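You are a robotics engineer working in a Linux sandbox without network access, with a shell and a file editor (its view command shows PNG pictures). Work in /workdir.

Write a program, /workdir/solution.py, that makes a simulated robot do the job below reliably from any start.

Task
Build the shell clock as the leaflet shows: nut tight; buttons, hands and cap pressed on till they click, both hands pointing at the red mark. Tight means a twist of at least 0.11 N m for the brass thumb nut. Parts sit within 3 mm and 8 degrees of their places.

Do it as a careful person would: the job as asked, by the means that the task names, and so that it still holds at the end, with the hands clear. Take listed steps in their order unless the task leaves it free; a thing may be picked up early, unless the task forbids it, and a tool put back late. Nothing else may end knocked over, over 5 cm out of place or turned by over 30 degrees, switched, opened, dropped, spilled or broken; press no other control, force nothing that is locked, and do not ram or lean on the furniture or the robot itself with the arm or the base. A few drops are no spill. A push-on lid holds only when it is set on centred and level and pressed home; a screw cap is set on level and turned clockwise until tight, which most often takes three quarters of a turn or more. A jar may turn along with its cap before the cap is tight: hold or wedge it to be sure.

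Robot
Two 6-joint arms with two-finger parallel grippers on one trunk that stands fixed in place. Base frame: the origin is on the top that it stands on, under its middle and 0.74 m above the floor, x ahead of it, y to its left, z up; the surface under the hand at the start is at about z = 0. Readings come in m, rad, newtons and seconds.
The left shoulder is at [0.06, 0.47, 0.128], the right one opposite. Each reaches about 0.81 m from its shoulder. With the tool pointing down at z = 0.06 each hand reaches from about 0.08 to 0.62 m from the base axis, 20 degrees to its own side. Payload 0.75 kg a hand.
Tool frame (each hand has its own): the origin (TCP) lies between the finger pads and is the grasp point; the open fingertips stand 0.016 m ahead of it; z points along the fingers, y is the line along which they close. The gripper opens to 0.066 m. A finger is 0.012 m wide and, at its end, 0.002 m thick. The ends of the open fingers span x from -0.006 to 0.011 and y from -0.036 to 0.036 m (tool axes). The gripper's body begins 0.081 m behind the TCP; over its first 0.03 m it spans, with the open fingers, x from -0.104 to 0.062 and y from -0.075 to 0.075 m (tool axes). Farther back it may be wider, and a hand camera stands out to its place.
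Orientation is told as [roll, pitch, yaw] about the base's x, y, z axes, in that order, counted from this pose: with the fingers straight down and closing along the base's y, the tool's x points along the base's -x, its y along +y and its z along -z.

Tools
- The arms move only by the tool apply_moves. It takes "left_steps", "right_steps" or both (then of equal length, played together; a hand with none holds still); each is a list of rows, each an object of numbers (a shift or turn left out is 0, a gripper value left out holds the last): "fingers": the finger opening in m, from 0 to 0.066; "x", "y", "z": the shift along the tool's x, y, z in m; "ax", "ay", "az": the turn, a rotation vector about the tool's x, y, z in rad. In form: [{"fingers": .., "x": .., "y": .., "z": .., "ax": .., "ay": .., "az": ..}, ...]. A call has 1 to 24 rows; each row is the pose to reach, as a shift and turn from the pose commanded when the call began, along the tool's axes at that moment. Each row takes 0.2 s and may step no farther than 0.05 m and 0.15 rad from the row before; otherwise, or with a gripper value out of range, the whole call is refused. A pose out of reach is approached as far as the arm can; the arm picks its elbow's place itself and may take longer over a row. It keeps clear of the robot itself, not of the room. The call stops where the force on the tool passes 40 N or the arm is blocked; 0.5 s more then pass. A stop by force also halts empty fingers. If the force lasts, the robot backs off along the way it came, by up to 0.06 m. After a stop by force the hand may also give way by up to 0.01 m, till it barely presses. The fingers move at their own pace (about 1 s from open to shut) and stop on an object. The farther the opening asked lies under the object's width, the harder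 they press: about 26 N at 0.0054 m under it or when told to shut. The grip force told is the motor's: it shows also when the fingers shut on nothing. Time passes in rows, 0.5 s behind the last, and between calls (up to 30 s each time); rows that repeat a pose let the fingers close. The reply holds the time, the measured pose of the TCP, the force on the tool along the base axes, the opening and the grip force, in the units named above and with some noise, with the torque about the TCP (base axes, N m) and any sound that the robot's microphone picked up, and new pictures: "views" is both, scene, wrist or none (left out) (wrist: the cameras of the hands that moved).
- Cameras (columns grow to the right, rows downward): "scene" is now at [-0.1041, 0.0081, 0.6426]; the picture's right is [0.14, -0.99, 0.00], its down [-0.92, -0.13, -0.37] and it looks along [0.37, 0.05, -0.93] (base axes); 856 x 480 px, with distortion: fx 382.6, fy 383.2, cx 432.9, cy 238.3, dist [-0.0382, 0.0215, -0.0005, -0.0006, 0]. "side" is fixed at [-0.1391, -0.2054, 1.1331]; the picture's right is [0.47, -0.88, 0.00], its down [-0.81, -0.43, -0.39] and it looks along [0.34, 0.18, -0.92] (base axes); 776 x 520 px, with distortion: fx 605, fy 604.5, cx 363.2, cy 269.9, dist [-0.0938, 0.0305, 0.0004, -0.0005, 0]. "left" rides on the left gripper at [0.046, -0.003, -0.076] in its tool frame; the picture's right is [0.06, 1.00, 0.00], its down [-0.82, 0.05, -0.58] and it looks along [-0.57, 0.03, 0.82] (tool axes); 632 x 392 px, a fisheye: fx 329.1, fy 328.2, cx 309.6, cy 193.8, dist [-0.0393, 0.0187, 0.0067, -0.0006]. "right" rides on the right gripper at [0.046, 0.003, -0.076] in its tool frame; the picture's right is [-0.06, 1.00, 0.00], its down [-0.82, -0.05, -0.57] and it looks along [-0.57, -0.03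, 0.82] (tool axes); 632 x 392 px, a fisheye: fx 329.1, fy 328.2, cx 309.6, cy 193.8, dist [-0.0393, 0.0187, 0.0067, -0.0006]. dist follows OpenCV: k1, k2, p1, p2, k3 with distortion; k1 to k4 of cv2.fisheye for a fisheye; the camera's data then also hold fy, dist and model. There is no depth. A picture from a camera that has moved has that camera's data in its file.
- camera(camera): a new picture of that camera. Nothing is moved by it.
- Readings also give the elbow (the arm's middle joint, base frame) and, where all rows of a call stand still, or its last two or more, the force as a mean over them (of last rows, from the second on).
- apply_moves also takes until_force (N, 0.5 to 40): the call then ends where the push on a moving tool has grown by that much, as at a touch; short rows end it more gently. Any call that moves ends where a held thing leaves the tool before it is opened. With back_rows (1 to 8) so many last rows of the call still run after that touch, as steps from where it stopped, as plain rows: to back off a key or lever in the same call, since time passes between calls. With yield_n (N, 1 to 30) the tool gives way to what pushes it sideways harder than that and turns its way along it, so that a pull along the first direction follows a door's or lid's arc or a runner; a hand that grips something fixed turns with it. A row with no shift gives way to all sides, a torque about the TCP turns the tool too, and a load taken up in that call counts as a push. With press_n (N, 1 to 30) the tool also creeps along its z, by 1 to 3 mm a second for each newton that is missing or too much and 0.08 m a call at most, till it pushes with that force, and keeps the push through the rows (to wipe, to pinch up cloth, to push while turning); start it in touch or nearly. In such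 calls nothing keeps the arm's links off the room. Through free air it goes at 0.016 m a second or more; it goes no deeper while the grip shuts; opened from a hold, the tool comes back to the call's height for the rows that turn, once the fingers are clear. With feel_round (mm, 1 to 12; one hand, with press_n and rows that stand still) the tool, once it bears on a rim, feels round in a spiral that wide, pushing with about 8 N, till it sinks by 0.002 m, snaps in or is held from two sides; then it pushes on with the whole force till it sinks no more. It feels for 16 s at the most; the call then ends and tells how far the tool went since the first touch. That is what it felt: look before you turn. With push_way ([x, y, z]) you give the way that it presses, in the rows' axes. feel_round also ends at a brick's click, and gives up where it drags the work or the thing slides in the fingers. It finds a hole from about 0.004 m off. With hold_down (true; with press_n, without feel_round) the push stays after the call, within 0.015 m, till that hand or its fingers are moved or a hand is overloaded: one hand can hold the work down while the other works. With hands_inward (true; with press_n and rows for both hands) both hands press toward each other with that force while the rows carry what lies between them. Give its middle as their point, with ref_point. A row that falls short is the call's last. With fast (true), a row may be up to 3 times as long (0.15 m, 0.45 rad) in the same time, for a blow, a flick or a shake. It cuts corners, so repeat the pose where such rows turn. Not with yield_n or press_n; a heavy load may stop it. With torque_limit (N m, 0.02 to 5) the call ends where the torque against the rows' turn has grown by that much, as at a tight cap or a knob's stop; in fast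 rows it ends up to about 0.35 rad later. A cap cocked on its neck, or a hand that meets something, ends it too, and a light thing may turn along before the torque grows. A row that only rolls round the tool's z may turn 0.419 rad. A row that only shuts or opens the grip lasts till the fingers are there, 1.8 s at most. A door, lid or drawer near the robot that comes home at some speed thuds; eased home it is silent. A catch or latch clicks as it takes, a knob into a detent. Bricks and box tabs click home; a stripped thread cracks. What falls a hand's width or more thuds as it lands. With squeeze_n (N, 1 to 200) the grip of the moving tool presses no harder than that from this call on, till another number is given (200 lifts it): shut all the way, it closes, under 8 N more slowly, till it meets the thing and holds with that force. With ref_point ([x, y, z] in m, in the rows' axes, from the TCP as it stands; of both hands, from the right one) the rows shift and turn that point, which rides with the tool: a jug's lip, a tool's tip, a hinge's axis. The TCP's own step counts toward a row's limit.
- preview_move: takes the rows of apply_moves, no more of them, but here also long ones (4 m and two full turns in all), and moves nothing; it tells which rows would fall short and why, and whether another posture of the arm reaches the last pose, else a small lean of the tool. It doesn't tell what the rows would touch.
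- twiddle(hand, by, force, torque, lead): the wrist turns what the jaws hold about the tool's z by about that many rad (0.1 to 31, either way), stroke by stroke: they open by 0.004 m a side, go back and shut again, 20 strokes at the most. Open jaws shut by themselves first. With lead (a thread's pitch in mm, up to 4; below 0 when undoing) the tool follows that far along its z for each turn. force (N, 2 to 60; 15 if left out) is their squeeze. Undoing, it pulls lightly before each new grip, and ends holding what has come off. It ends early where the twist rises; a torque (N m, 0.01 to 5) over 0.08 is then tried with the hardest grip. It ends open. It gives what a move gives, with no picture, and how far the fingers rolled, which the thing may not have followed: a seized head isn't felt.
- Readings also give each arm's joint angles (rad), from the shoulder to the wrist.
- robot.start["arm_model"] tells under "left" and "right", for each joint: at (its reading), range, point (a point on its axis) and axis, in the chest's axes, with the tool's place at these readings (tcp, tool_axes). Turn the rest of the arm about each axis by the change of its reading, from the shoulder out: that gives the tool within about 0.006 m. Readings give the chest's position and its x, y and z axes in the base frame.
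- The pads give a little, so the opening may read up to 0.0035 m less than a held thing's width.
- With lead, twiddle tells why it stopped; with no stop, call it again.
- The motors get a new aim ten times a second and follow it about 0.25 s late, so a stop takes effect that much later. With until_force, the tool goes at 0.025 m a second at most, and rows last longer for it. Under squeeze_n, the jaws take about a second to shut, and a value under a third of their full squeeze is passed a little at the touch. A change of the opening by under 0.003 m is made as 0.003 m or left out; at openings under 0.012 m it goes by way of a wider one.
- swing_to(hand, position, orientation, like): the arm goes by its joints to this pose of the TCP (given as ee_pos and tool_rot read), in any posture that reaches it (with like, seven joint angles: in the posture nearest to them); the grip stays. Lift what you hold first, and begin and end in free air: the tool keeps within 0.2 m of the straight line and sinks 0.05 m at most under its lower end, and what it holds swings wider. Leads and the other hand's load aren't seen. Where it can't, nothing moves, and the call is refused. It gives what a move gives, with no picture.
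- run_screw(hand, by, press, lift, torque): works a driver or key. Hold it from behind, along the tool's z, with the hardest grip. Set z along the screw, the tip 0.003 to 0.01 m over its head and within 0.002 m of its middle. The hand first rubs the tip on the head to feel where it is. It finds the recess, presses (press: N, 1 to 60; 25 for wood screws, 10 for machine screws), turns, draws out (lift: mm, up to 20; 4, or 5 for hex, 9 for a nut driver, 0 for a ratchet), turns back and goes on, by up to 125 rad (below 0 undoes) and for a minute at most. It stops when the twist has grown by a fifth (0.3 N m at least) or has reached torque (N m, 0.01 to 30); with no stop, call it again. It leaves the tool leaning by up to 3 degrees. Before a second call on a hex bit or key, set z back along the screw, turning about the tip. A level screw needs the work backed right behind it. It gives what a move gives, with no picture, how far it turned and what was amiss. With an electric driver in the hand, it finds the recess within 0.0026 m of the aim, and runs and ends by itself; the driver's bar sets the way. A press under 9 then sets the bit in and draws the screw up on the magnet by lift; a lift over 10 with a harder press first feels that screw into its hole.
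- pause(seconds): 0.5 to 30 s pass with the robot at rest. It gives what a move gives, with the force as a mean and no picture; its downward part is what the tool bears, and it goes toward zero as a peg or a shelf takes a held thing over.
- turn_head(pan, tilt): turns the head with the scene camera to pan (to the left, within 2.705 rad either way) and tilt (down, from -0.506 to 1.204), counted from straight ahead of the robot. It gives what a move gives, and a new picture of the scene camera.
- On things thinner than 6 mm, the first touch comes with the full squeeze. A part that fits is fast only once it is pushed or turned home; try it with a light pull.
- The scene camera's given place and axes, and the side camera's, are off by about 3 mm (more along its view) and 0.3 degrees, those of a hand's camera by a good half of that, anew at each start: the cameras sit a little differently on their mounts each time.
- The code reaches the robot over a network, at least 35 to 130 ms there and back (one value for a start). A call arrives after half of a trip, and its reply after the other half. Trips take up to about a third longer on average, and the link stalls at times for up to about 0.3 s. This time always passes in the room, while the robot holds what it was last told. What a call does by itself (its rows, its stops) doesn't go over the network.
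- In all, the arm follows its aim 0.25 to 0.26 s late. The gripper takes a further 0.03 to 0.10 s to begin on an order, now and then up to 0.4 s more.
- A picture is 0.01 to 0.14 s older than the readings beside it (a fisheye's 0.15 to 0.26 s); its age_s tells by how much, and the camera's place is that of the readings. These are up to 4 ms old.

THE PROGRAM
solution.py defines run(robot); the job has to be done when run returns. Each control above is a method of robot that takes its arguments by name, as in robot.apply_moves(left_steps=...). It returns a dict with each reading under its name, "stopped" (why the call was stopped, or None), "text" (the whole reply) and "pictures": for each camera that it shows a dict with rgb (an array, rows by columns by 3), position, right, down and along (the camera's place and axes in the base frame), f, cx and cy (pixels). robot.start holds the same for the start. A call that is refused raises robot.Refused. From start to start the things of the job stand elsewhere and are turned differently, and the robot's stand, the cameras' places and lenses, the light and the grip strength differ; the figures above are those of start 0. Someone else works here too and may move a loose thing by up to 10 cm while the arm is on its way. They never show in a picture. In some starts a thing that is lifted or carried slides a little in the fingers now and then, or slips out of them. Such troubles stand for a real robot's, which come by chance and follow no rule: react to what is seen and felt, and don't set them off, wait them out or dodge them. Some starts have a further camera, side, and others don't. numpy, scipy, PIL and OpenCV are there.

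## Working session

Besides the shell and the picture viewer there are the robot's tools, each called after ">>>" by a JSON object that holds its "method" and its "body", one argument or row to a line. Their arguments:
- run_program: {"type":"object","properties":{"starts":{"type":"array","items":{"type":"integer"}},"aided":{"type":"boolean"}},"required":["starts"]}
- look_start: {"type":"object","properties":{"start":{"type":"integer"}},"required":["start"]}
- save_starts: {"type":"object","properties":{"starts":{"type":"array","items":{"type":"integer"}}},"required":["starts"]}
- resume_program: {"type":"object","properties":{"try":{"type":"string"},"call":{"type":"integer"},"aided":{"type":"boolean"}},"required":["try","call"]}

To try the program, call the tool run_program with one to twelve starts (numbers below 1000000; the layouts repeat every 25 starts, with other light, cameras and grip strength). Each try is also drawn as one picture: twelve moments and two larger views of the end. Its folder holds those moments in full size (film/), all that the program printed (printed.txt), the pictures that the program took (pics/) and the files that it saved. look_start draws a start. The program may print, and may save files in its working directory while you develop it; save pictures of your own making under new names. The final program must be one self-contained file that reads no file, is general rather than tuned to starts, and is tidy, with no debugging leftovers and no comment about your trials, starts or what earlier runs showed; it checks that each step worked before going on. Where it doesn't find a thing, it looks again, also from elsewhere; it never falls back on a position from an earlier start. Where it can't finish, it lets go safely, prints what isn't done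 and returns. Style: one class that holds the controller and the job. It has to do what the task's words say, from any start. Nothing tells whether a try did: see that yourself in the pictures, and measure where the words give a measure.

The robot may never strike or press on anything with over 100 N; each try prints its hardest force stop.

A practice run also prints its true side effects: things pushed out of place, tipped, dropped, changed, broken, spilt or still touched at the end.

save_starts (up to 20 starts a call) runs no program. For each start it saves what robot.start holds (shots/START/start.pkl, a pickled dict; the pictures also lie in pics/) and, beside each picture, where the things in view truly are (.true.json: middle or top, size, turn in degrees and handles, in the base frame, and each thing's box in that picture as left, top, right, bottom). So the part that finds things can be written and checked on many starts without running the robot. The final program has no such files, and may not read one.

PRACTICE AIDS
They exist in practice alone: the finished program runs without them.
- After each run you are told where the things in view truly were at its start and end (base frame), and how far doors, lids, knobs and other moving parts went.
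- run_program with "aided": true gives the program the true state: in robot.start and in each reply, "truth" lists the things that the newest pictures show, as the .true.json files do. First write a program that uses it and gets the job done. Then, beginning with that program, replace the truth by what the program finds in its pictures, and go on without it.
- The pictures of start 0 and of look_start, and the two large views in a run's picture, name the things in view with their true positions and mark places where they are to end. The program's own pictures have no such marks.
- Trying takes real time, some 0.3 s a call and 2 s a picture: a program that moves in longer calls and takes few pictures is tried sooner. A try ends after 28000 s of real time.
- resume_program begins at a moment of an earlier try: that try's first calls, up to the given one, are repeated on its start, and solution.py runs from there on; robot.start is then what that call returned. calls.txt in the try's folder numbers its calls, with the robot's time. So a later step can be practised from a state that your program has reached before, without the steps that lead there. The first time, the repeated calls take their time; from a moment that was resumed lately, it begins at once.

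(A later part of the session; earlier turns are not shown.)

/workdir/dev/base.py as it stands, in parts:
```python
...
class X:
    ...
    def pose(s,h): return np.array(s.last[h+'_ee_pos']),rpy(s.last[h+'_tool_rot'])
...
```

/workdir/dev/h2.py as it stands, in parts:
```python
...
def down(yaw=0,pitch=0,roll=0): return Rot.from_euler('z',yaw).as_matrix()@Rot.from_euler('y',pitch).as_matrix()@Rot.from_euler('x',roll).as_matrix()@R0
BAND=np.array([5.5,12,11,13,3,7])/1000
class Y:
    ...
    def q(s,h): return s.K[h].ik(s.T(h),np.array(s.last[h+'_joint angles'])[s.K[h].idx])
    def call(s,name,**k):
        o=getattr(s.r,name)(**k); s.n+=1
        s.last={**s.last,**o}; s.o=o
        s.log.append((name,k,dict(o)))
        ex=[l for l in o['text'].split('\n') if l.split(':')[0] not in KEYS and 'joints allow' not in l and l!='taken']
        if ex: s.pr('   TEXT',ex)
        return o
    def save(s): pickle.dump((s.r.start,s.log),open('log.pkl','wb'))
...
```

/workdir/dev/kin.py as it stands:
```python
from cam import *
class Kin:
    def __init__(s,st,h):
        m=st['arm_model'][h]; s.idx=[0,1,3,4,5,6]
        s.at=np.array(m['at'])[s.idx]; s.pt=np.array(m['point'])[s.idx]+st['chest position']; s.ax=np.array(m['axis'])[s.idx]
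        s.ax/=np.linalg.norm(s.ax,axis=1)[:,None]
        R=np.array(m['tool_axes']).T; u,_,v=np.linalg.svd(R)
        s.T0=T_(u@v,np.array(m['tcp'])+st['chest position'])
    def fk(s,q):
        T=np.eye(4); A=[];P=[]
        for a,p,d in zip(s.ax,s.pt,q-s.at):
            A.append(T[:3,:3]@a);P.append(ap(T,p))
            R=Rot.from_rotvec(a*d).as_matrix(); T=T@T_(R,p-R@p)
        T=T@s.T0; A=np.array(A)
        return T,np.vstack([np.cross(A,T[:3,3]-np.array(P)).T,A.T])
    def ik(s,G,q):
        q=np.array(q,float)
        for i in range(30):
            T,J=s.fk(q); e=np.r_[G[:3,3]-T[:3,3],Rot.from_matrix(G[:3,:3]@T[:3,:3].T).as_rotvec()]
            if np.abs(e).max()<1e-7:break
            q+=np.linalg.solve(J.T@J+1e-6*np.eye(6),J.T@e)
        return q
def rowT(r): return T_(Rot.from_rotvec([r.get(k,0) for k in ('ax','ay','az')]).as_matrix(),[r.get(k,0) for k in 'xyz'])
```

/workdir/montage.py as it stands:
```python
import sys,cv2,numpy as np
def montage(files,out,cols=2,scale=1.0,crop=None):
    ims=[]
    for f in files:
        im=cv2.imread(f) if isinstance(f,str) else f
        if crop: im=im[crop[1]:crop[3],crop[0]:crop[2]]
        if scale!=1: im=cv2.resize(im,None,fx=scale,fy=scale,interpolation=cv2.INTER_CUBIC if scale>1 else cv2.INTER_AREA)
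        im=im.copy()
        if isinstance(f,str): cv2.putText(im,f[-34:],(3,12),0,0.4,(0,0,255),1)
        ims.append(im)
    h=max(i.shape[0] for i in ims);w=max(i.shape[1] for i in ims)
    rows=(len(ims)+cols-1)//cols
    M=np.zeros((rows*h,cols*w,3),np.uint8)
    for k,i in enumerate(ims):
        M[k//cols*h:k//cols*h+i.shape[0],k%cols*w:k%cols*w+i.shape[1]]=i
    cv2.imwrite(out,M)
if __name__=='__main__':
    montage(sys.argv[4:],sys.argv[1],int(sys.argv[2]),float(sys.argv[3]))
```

```bash
cd /workdir; python3 - <<'E'
import cv2,glob
from montage import montage
fs=sorted(glob.glob('runs/006_start2/pics/0*_left.png'))[1:]
print(len(fs))
montage([fs[i] for i in (0,2,4,6,8,9,10,11,12,13,15,16)],'view/b.png',3,1)
E
```

```text
17
```

View /workdir/view/b.png

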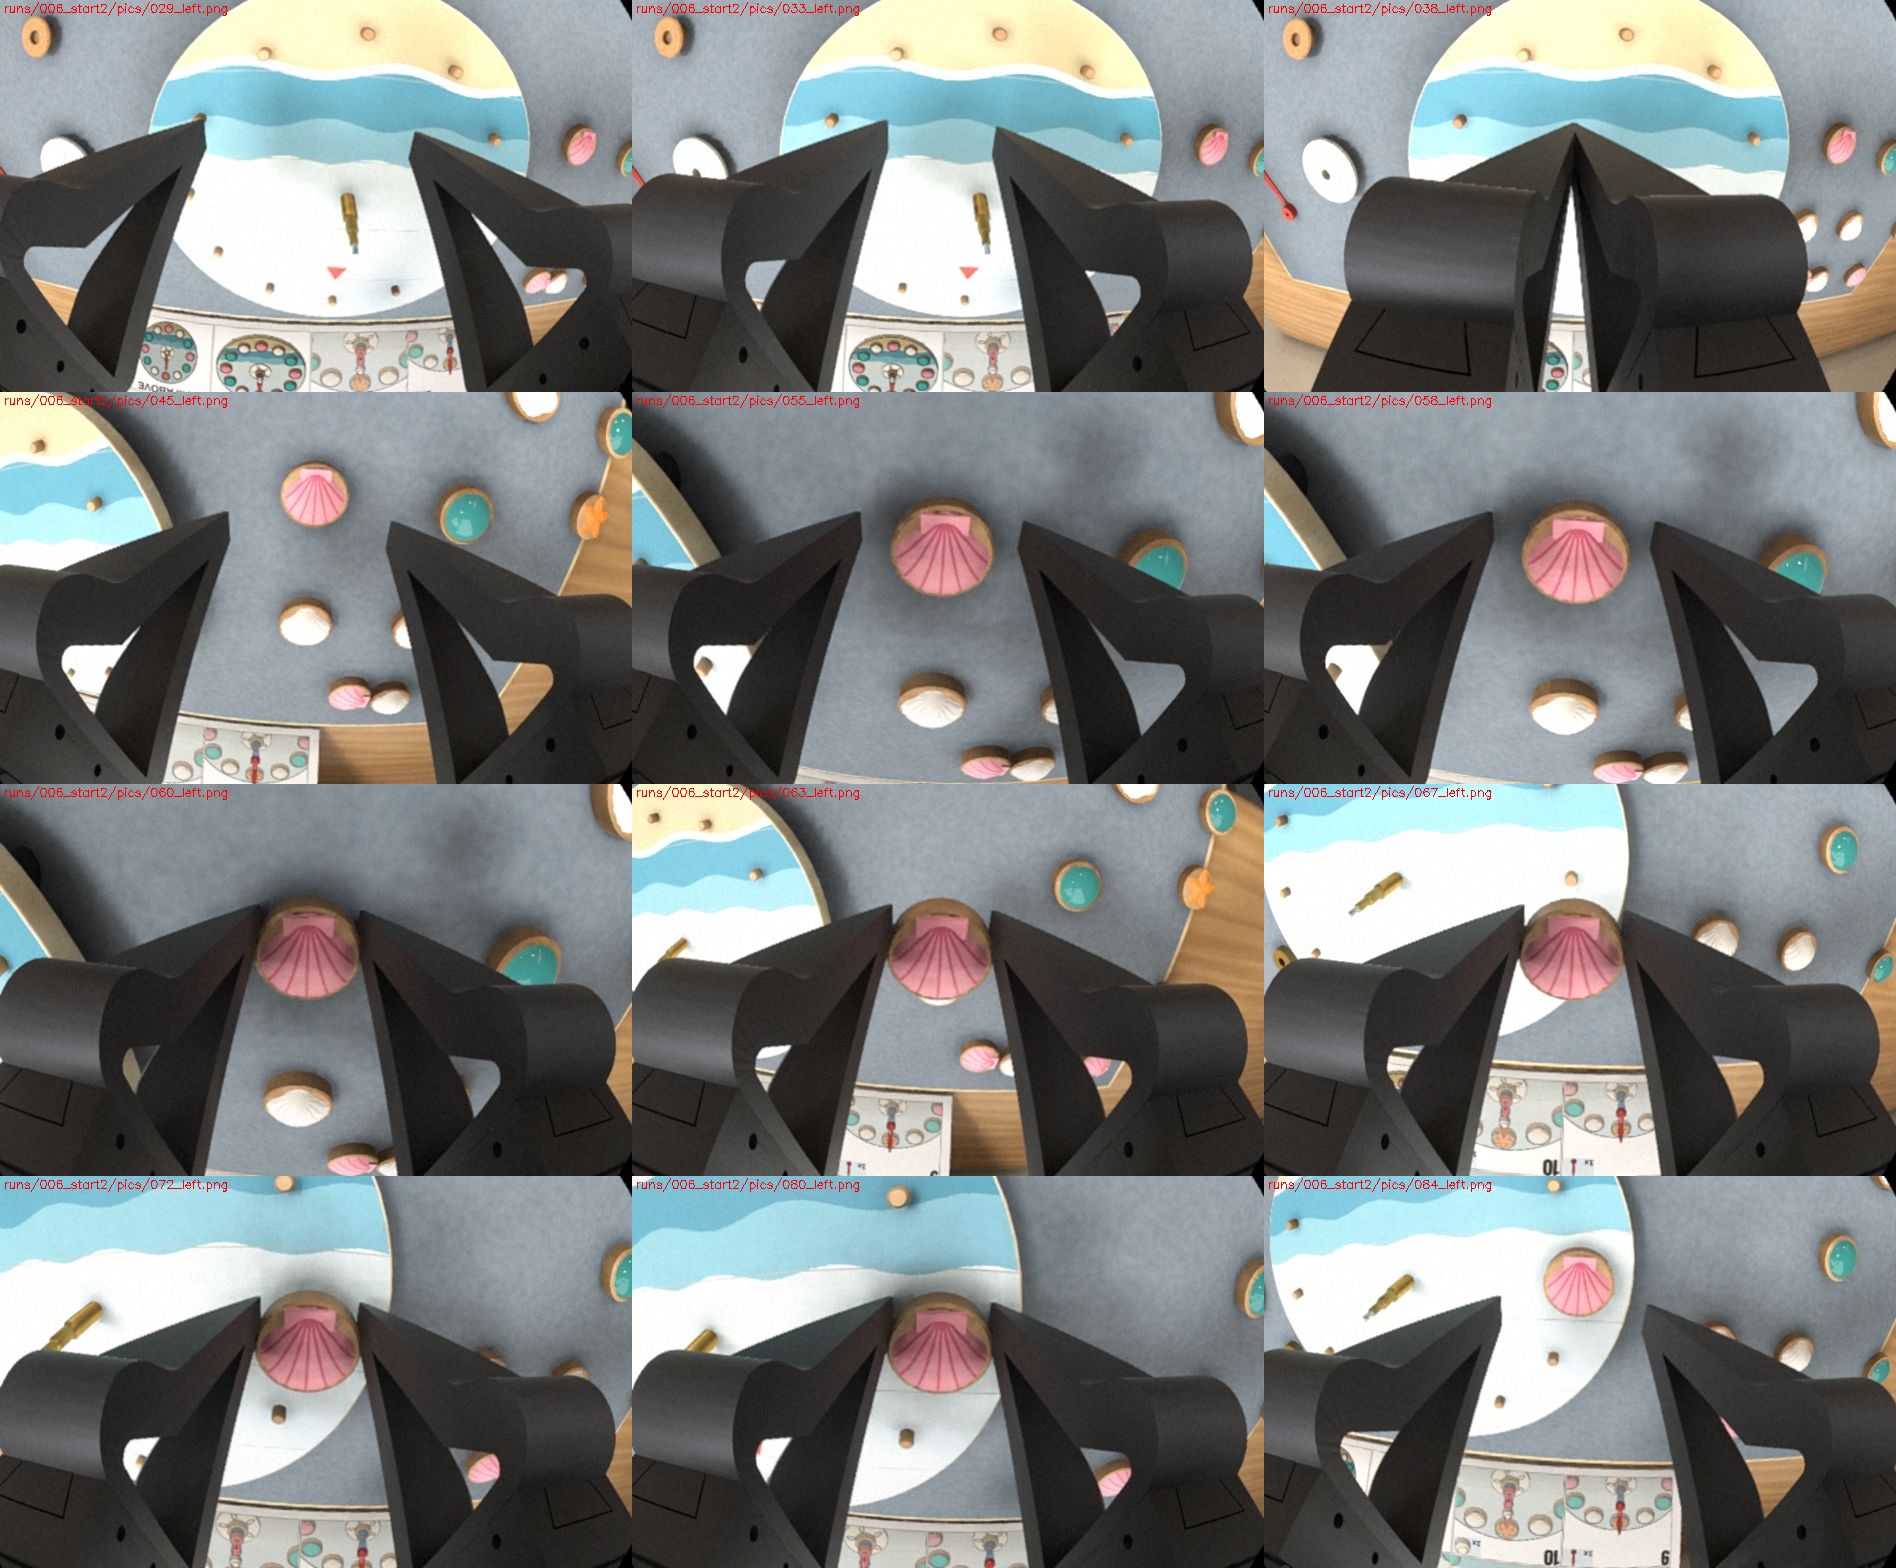

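```bash
cd /workdir; sed -i "s/and l!='taken'/and l!='taken' and 'mean force' not in l/" dev/h2.py; cat > solution.py <<'E'
import sys; sys.path.insert(0,'/workdir/dev')
from h2 import *
def run(robot):
    y=Y(robot); out=[]; rng=np.random.default_rng(1); t0=time.time()
    C={h:y.T(h) for h in ('left','right')}
    def play(h,Ts):
        rows=[]
        for T in Ts:
            D=inv(C[h])@T
            rows.append(dict(zip(('x','y','z','ax','ay','az'),map(float,np.r_[D[:3,3],Rot.from_matrix(D[:3,:3]).as_rotvec()]))))
        y.call('apply_moves',**{h+'_steps':rows}); C[h]=Ts[-1]
    for h,P in (('left',[0.33,0.02,0.13]),('right',[0.3,-0.15,0.13])):
        K=y.K[h]; P=np.array(P)
        p0=C[h][:3,3]
        play(h,[T_(down(0),p0+(P-p0)*f) for f in np.linspace(0,1,14)[1:]])
        for strat in ('none','d10','d10x3','d6','slow','down','ddown'):
            for k in range(9):
                G=T_(down(0),P+rng.uniform(-.005,.005,3)); qg=K.ik(G,y.q(h))
                f=lambda a,q=qg:K.fk(q+a*BAND*[1,1,-1,1,1,1])[0]
                if strat=='none': Ts=[G]*2
                if strat=='d10': Ts=[f(a*(-1)**i) for i,a in enumerate(np.linspace(2,0.4,10))]+[G]
                if strat=='d10x3': Ts=[f(a*(-1)**i) for i,a in enumerate(np.linspace(3,0.5,10))]+[G]
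                if strat=='d6': Ts=[f(a*(-1)**i) for i,a in enumerate(np.linspace(2,0.7,6))]+[G]
                if strat=='slow': Ts=[f(a*(-1)**i) for i,a in enumerate(np.linspace(1.6,0.5,6)) for j in (0,1)]+[G]
                up=lambda z:T_(np.eye(3),[0,0,z])@G
                if strat=='down': Ts=[up(.025),up(.025),up(.018),up(.012),up(.008),up(.004),up(.002),G,G]
                if strat=='ddown':
                    qu=K.ik(up(.02),qg); qm=K.ik(up(.012),qg)
                    Ts=[f(a*(-1)**i,qu) for i,a in enumerate(np.linspace(2,0.7,6))]+[up(.02),up(.012),up(.008),up(.004),up(.002),G,G]
                play(h,Ts); q=y.q(h); e=y.T(h)[:3,3]-G[:3,3]; F=np.r_[y.last[h+'_contact_force'],y.last[h+'_wrist_torque']]
                y.call('pause',seconds=0.5); q2=y.q(h)
                out.append((h,strat,qg,q,e,q2,y.T(h)[:3,3]-G[:3,3],F))
        play(h,[T_(down(0),P+(p0-P)*f) for f in np.linspace(0,1,14)[1:]])
    pickle.dump(out,open('out.pkl','wb')); y.save(); print(time.time()-t0)
E
```

```text
(no output)
```

>>> {"method": "run_program", "body": {
  "starts": [1]
}}

```text
start 1: the program ran to its end; ended at 477 s after 256 calls; force stops 0; side effects: none; picture: runs/007_start1/film.png
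truly, at the start (base frame, m): clock face middle [0.346, 0.044, 0.049], turned -90.0 degrees; cork washer middle [0.246, -0.156, 0.022], turned 90.0 degrees; drilled sand dollar middle [0.346, -0.156, 0.024], turned 90.0 degrees; starfish button middle [0.306, 0.364, 0.019], turned -90.0 degrees; scallop button middle [0.439, 0.392, 0.02], turned 76.0 degrees; scallop button middle [0.307, 0.225, 0.02], turned 2.0 degrees; scallop button middle [0.418, 0.271, 0.02], turned -90.0 degrees; cockle button middle [0.386, 0.224, 0.021], turned -90.0 degrees; cockle button middle [0.181, 0.311, 0.021], turned -168.0 degrees; cockle button middle [0.373, 0.351, 0.021], turned 81.0 degrees; cockle button middle [0.505, 0.357, 0.021], turned -91.0 degrees; sea glass button middle [0.179, 0.231, 0.021], turned -15.0 degrees; sea glass button middle [0.386, 0.409, 0.021], turned 54.0 degrees; sea glass button middle [0.319, 0.311, 0.021], turned -62.0 degrees; sea glass button middle [0.195, 0.405, 0.021], turned -156.0 degrees; brass thumb nut middle [0.414, -0.101, 0.016], turned -45.0 degrees
truly, at the end (base frame, m): clock face middle [0.346, 0.044, 0.049], turned -90.0 degrees; cork washer middle [0.246, -0.156, 0.022], turned 90.0 degrees; drilled sand dollar middle [0.346, -0.156, 0.024], turned 90.0 degrees; starfish button middle [0.306, 0.364, 0.019], turned -90.0 degrees; scallop button middle [0.439, 0.392, 0.02], turned 76.0 degrees; scallop button middle [0.307, 0.225, 0.02], turned 2.0 degrees; scallop button middle [0.418, 0.271, 0.02], turned -90.0 degrees; cockle button middle [0.386, 0.224, 0.021], turned -90.0 degrees; cockle button middle [0.181, 0.311, 0.021], turned -168.0 degrees; cockle button middle [0.373, 0.351, 0.021], turned 81.0 degrees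; cockle button middle [0.505, 0.357, 0.021], turned -91.0 degrees; sea glass button middle [0.179, 0.231, 0.021], turned -15.0 degrees; sea glass button middle [0.386, 0.409, 0.021], turned 54.0 degrees; sea glass button middle [0.319, 0.311, 0.021], turned -62.0 degrees; sea glass button middle [0.195, 0.405, 0.021], turned -156.0 degrees; brass thumb nut middle [0.414, -0.101, 0.016], turned -45.0 degrees
463.7658040523529
```

```bash
cd /workdir; d=$(ls -d runs/* | tail -1); echo $d; cat $d/log.txt | cut -c1-200|head; python3 - $d <<'E'
import pickle,sys,numpy as np
np.set_printoptions(precision=1,suppress=True,linewidth=200)
out=pickle.load(open(sys.argv[1]+'/out.pkl','rb'))
for h in ('left','right'):
  for s in ('none','d10','d10x3','d6','slow','down','ddown'):
    r=[o for o in out if o[0]==h and o[1]==s][1:]
    d=np.array([o[2]-o[3] for o in r])*1e3; e=np.array([o[4] for o in r])*1e3; e2=np.array([o[6] for o in r])*1e3
    print(h,s,'dq',d.mean(0),d.std(0),'e',e.mean(0),e.std(0),'creep',(e2-e).mean(0),(e2-e).std(0))
E
```

```text
runs/007_start1
left none dq [  0.7 -14.4   4.4   3.7  -4.5   0.4] [3.3 9.2 7.7 0.6 3.  3.8] e [ 1.   0.6 -6.2] [1.7 1.2 3. ] creep [ 0.  -0.   0.1] [0.1 0.1 0.1]
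left d10 dq [ -1.3 -19.7   7.7   6.6  -6.6  -0.3] [0.8 4.9 6.  1.6 4.  1. ] e [ 0.7  0.1 -8. ] [0.7 0.6 2.1] creep [-0.   0.1  0.2] [0.1 0.2 0.3]
left d10x3 dq [ -0.8 -19.3  10.2   6.9  -7.7  -0.2] [1.4 5.  5.4 1.2 3.  2.2] e [ 1.1  0.  -7.1] [1.  0.9 1.2] creep [-0.1  0.   0.1] [0.4 0.2 0.1]
left d6 dq [ -1.4 -18.9   5.2   8.   -4.3   0.3] [1.  6.5 4.7 1.1 4.8 2.2] e [ 0.8  0.3 -8.4] [0.6 0.5 3.1] creep [-0.  -0.   0.1] [0.1 0.1 0.1]
left slow dq [ -1.8 -20.8   9.6   7.7  -7.6  -1.5] [1.  1.8 3.4 2.  2.3 1.6] e [ 0.8 -0.1 -8. ] [0.8 0.7 1.1] creep [-0.  -0.   0.1] [0.1 0.  0. ]
left down dq [ -1.2 -21.   20.6   3.8 -11.7  -2.7] [3.1 8.7 2.9 0.4 1.7 3.6] e [ 1.1 -1.5 -4.9] [1.4 0.9 4.2] creep [-0.1  0.1 -0.2] [0.1 0.  0.2]
left ddown dq [ -3.1 -21.7  16.8   6.5  -8.3   0. ] [0.8 5.7 6.4 0.6 4.7 1.3] e [ 0.6 -1.7 -6.4] [0.5 0.4 2.8] creep [-0.1  0.1 -0.2] [0.1 0.1 0.4]
right none dq [ 0.2 -9.7  0.9 12.8 -3.2 -6. ] [4.8 6.6 7.6 0.6 4.2 5. ] e [ 1.8 -1.8 -3.6] [2.  1.6 2.5] creep [-0.1 -0.  -0.1] [0.2 0.2 0.3]
right d10 dq [-4.1 -9.7 -3.  18.3 -0.2 -7.6] [1.5 2.6 2.3 1.7 2.6 1.4] e [ 0.9 -1.8 -4.7] [0.9 0.7 0.7] creep [0. 0. 0.] [0.1 0.1 0. ]
right d10x3 dq [-2.8 -9.6 -1.4 18.4 -2.2 -7.7] [1.5 1.7 2.8 1.2 3.  1.9] e [ 1.4 -2.1 -4.2] [0.6 1.2 0.6] creep [0.  0.1 0. ] [0.1 0.1 0.1]
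right d6 dq [ -4.5 -10.3  -3.4  18.5  -0.5  -8. ] [1.3 3.2 3.3 1.9 2.5 1.7] e [ 0.8 -1.9 -5.1] [0.9 0.5 0.7] creep [0.1 0.1 0.1] [0.1 0.1 0.1]
right slow dq [ -1.9 -11.7  -3.6  18.8   1.2  -5.5] [1.2 2.3 1.9 1.6 1.  2.1] e [ 1.8 -2.4 -5.7] [0.5 0.7 0.8] creep [-0.  0.  0.] [0.1 0.1 0.1]
right down dq [-3.   1.   4.1 19.8 -1.2 -7.1] [3.5 1.1 2.4 0.6 1.8 3.1] e [ 2.6 -0.8  1.6] [1.  1.  0.4] creep [-0.1 -0.1 -0.3] [0.  0.1 0. ]
right ddown dq [-2.3 -0.   5.  16.1 -2.9 -5.2] [2.  1.9 2.4 1.3 2.1 1.2] e [ 2.2 -0.6  1.5] [0.7 0.2 0.3] creep [-0.1 -0.1 -0.3] [0.  0.  0.1]
```

```bash
cd /workdir
ls runs dev
```

```text
dev:
__pycache__
base.py
cam.py
e1.py
e2.py
fit0.py
h2.py
kin.py
t1.pkl
t1.py
t2.py

runs:
002_start2
004_start2
005_start2
005_start4
006_start2
007_start1
```

```bash
cd /workdir; python3 - <<'E'
import cv2,glob
from montage import montage
fs=sorted(glob.glob('runs/006_start2/pics/0*_left.png'))[1:6]
ims=[]
for f in (fs[0],fs[2],fs[3],fs[4]):
    im=cv2.imread(f); im=(255*(im/255.)**0.6).astype('uint8')[100:392,0:340]
    im=cv2.resize(im,None,fx=2.6,fy=2.6,interpolation=cv2.INTER_CUBIC)
    for x in range(0,340,50): cv2.line(im,(int((x+.5)*2.6),0),(int((x+.5)*2.6),8),(0,0,255)); cv2.putText(im,str(x),(int(x*2.6),20),0,.4,(0,0,255))
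    for y in range(100,392,50): cv2.line(im,(0,int((y-99.5)*2.6)),(8,int((y-99.5)*2.6)),(0,0,255)); cv2.putText(im,str(y),(10,int((y-99.5)*2.6)+4),0,.4,(0,0,255))
    ims.append(im)
montage(ims,'view/b.png',2,1)
E
```

```text
(no output)
```

View /workdir/view/b.png

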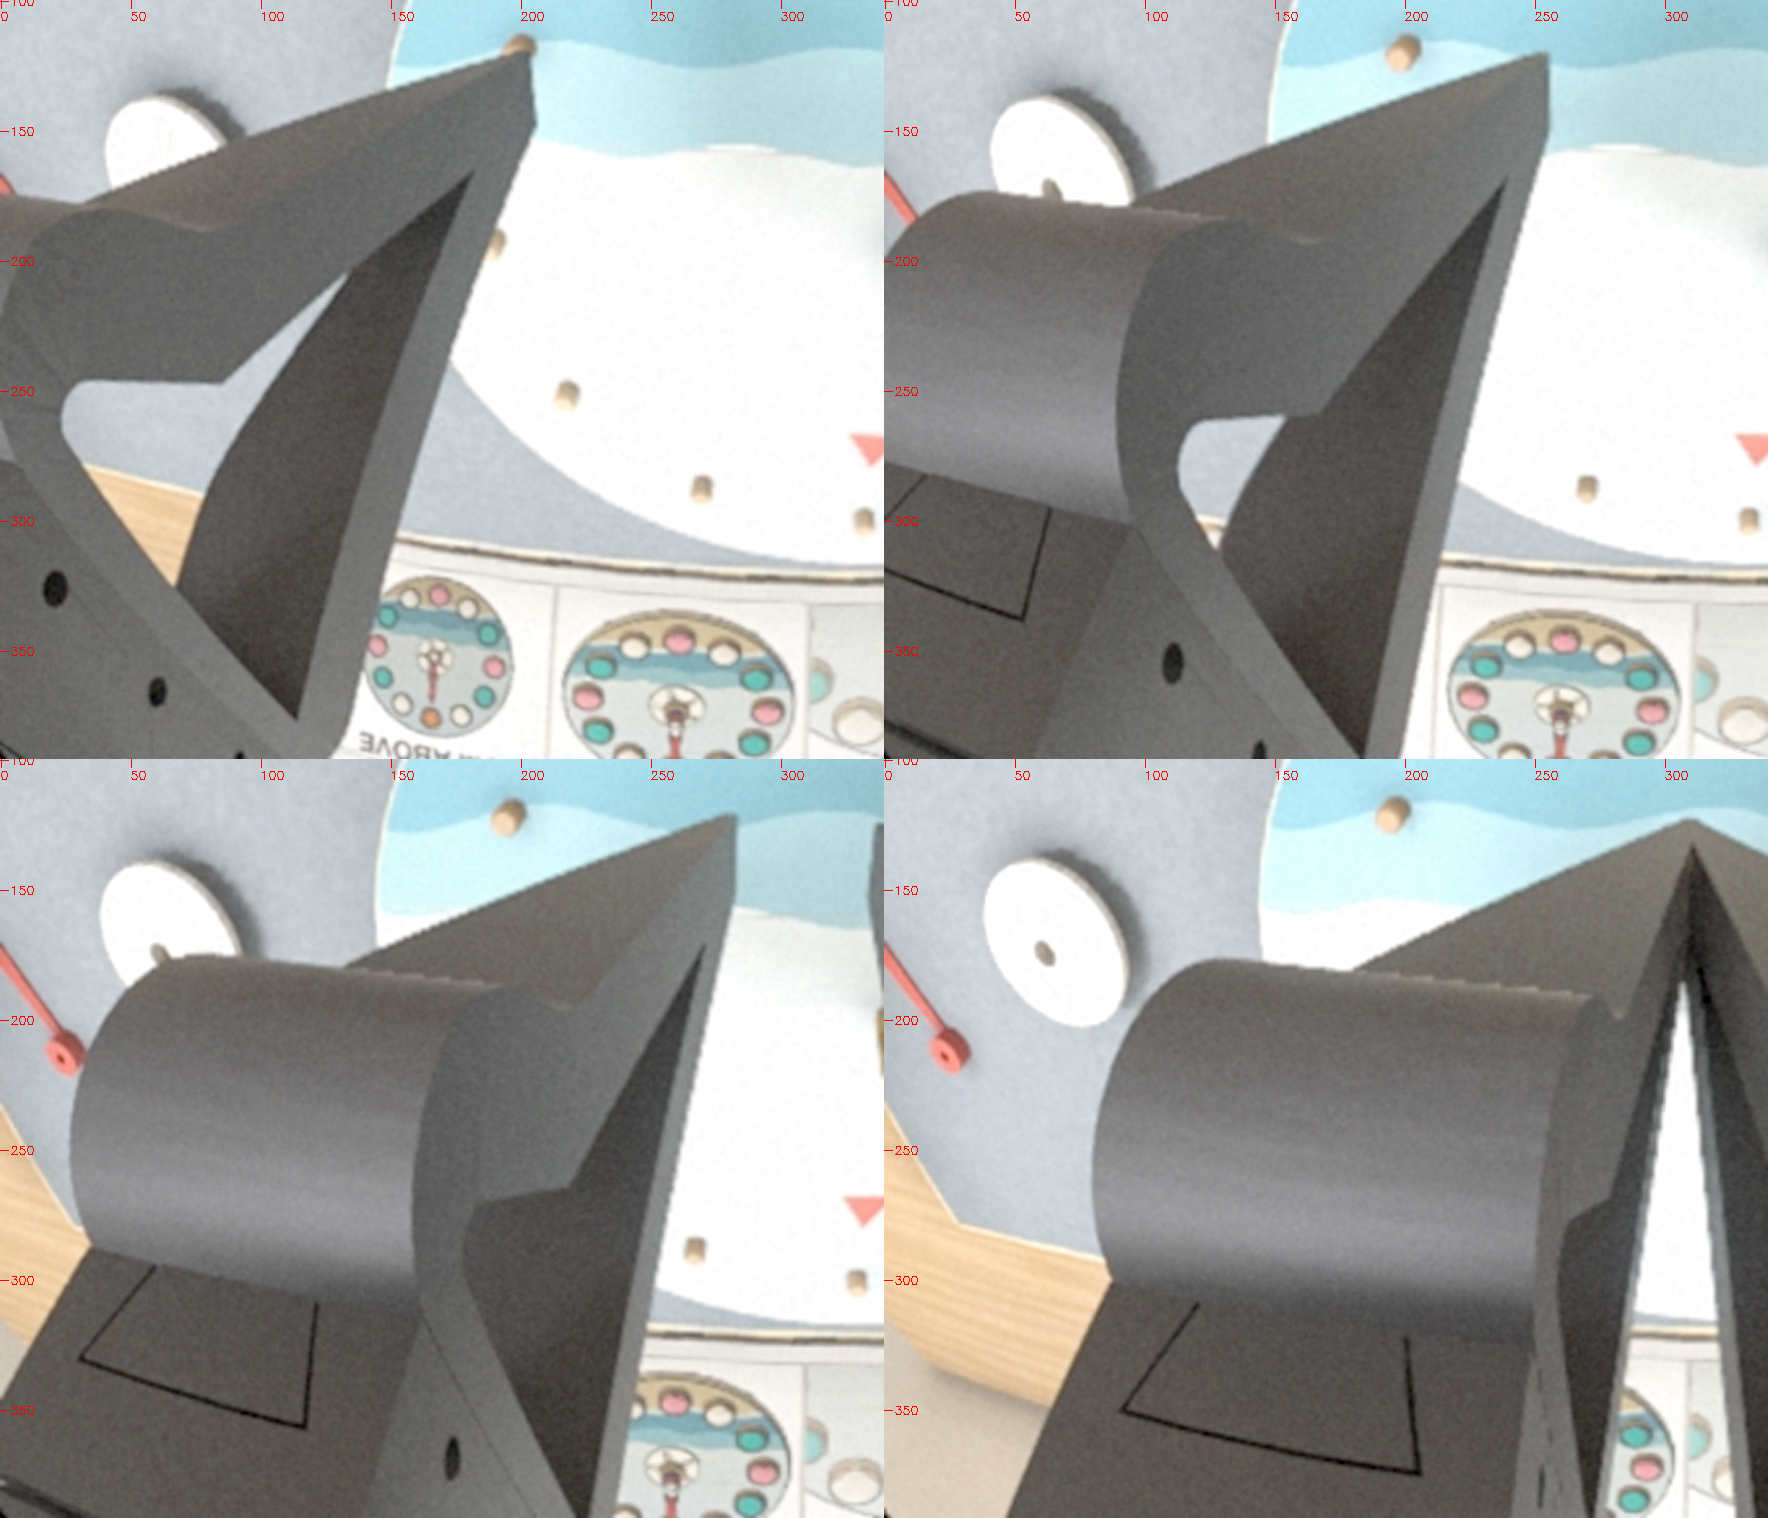

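```bash
cd /workdir; ls; ls dev runs; wc -l dev/*.py
```

```text
dev
montage.py
pics
runs
shots
solution.py
start0
view
dev:
__pycache__
base.py
cam.py
e1.py
e2.py
fit0.py
h2.py
kin.py
t1.pkl
t1.py
t2.py

runs:
002_start2
004_start2
005_start2
005_start4
006_start2
007_start1
   40 dev/base.py
   32 dev/cam.py
   33 dev/e1.py
   18 dev/e2.py
   88 dev/fit0.py
   55 dev/h2.py
   23 dev/kin.py
   19 dev/t1.py
   10 dev/t2.py
  318 total
```

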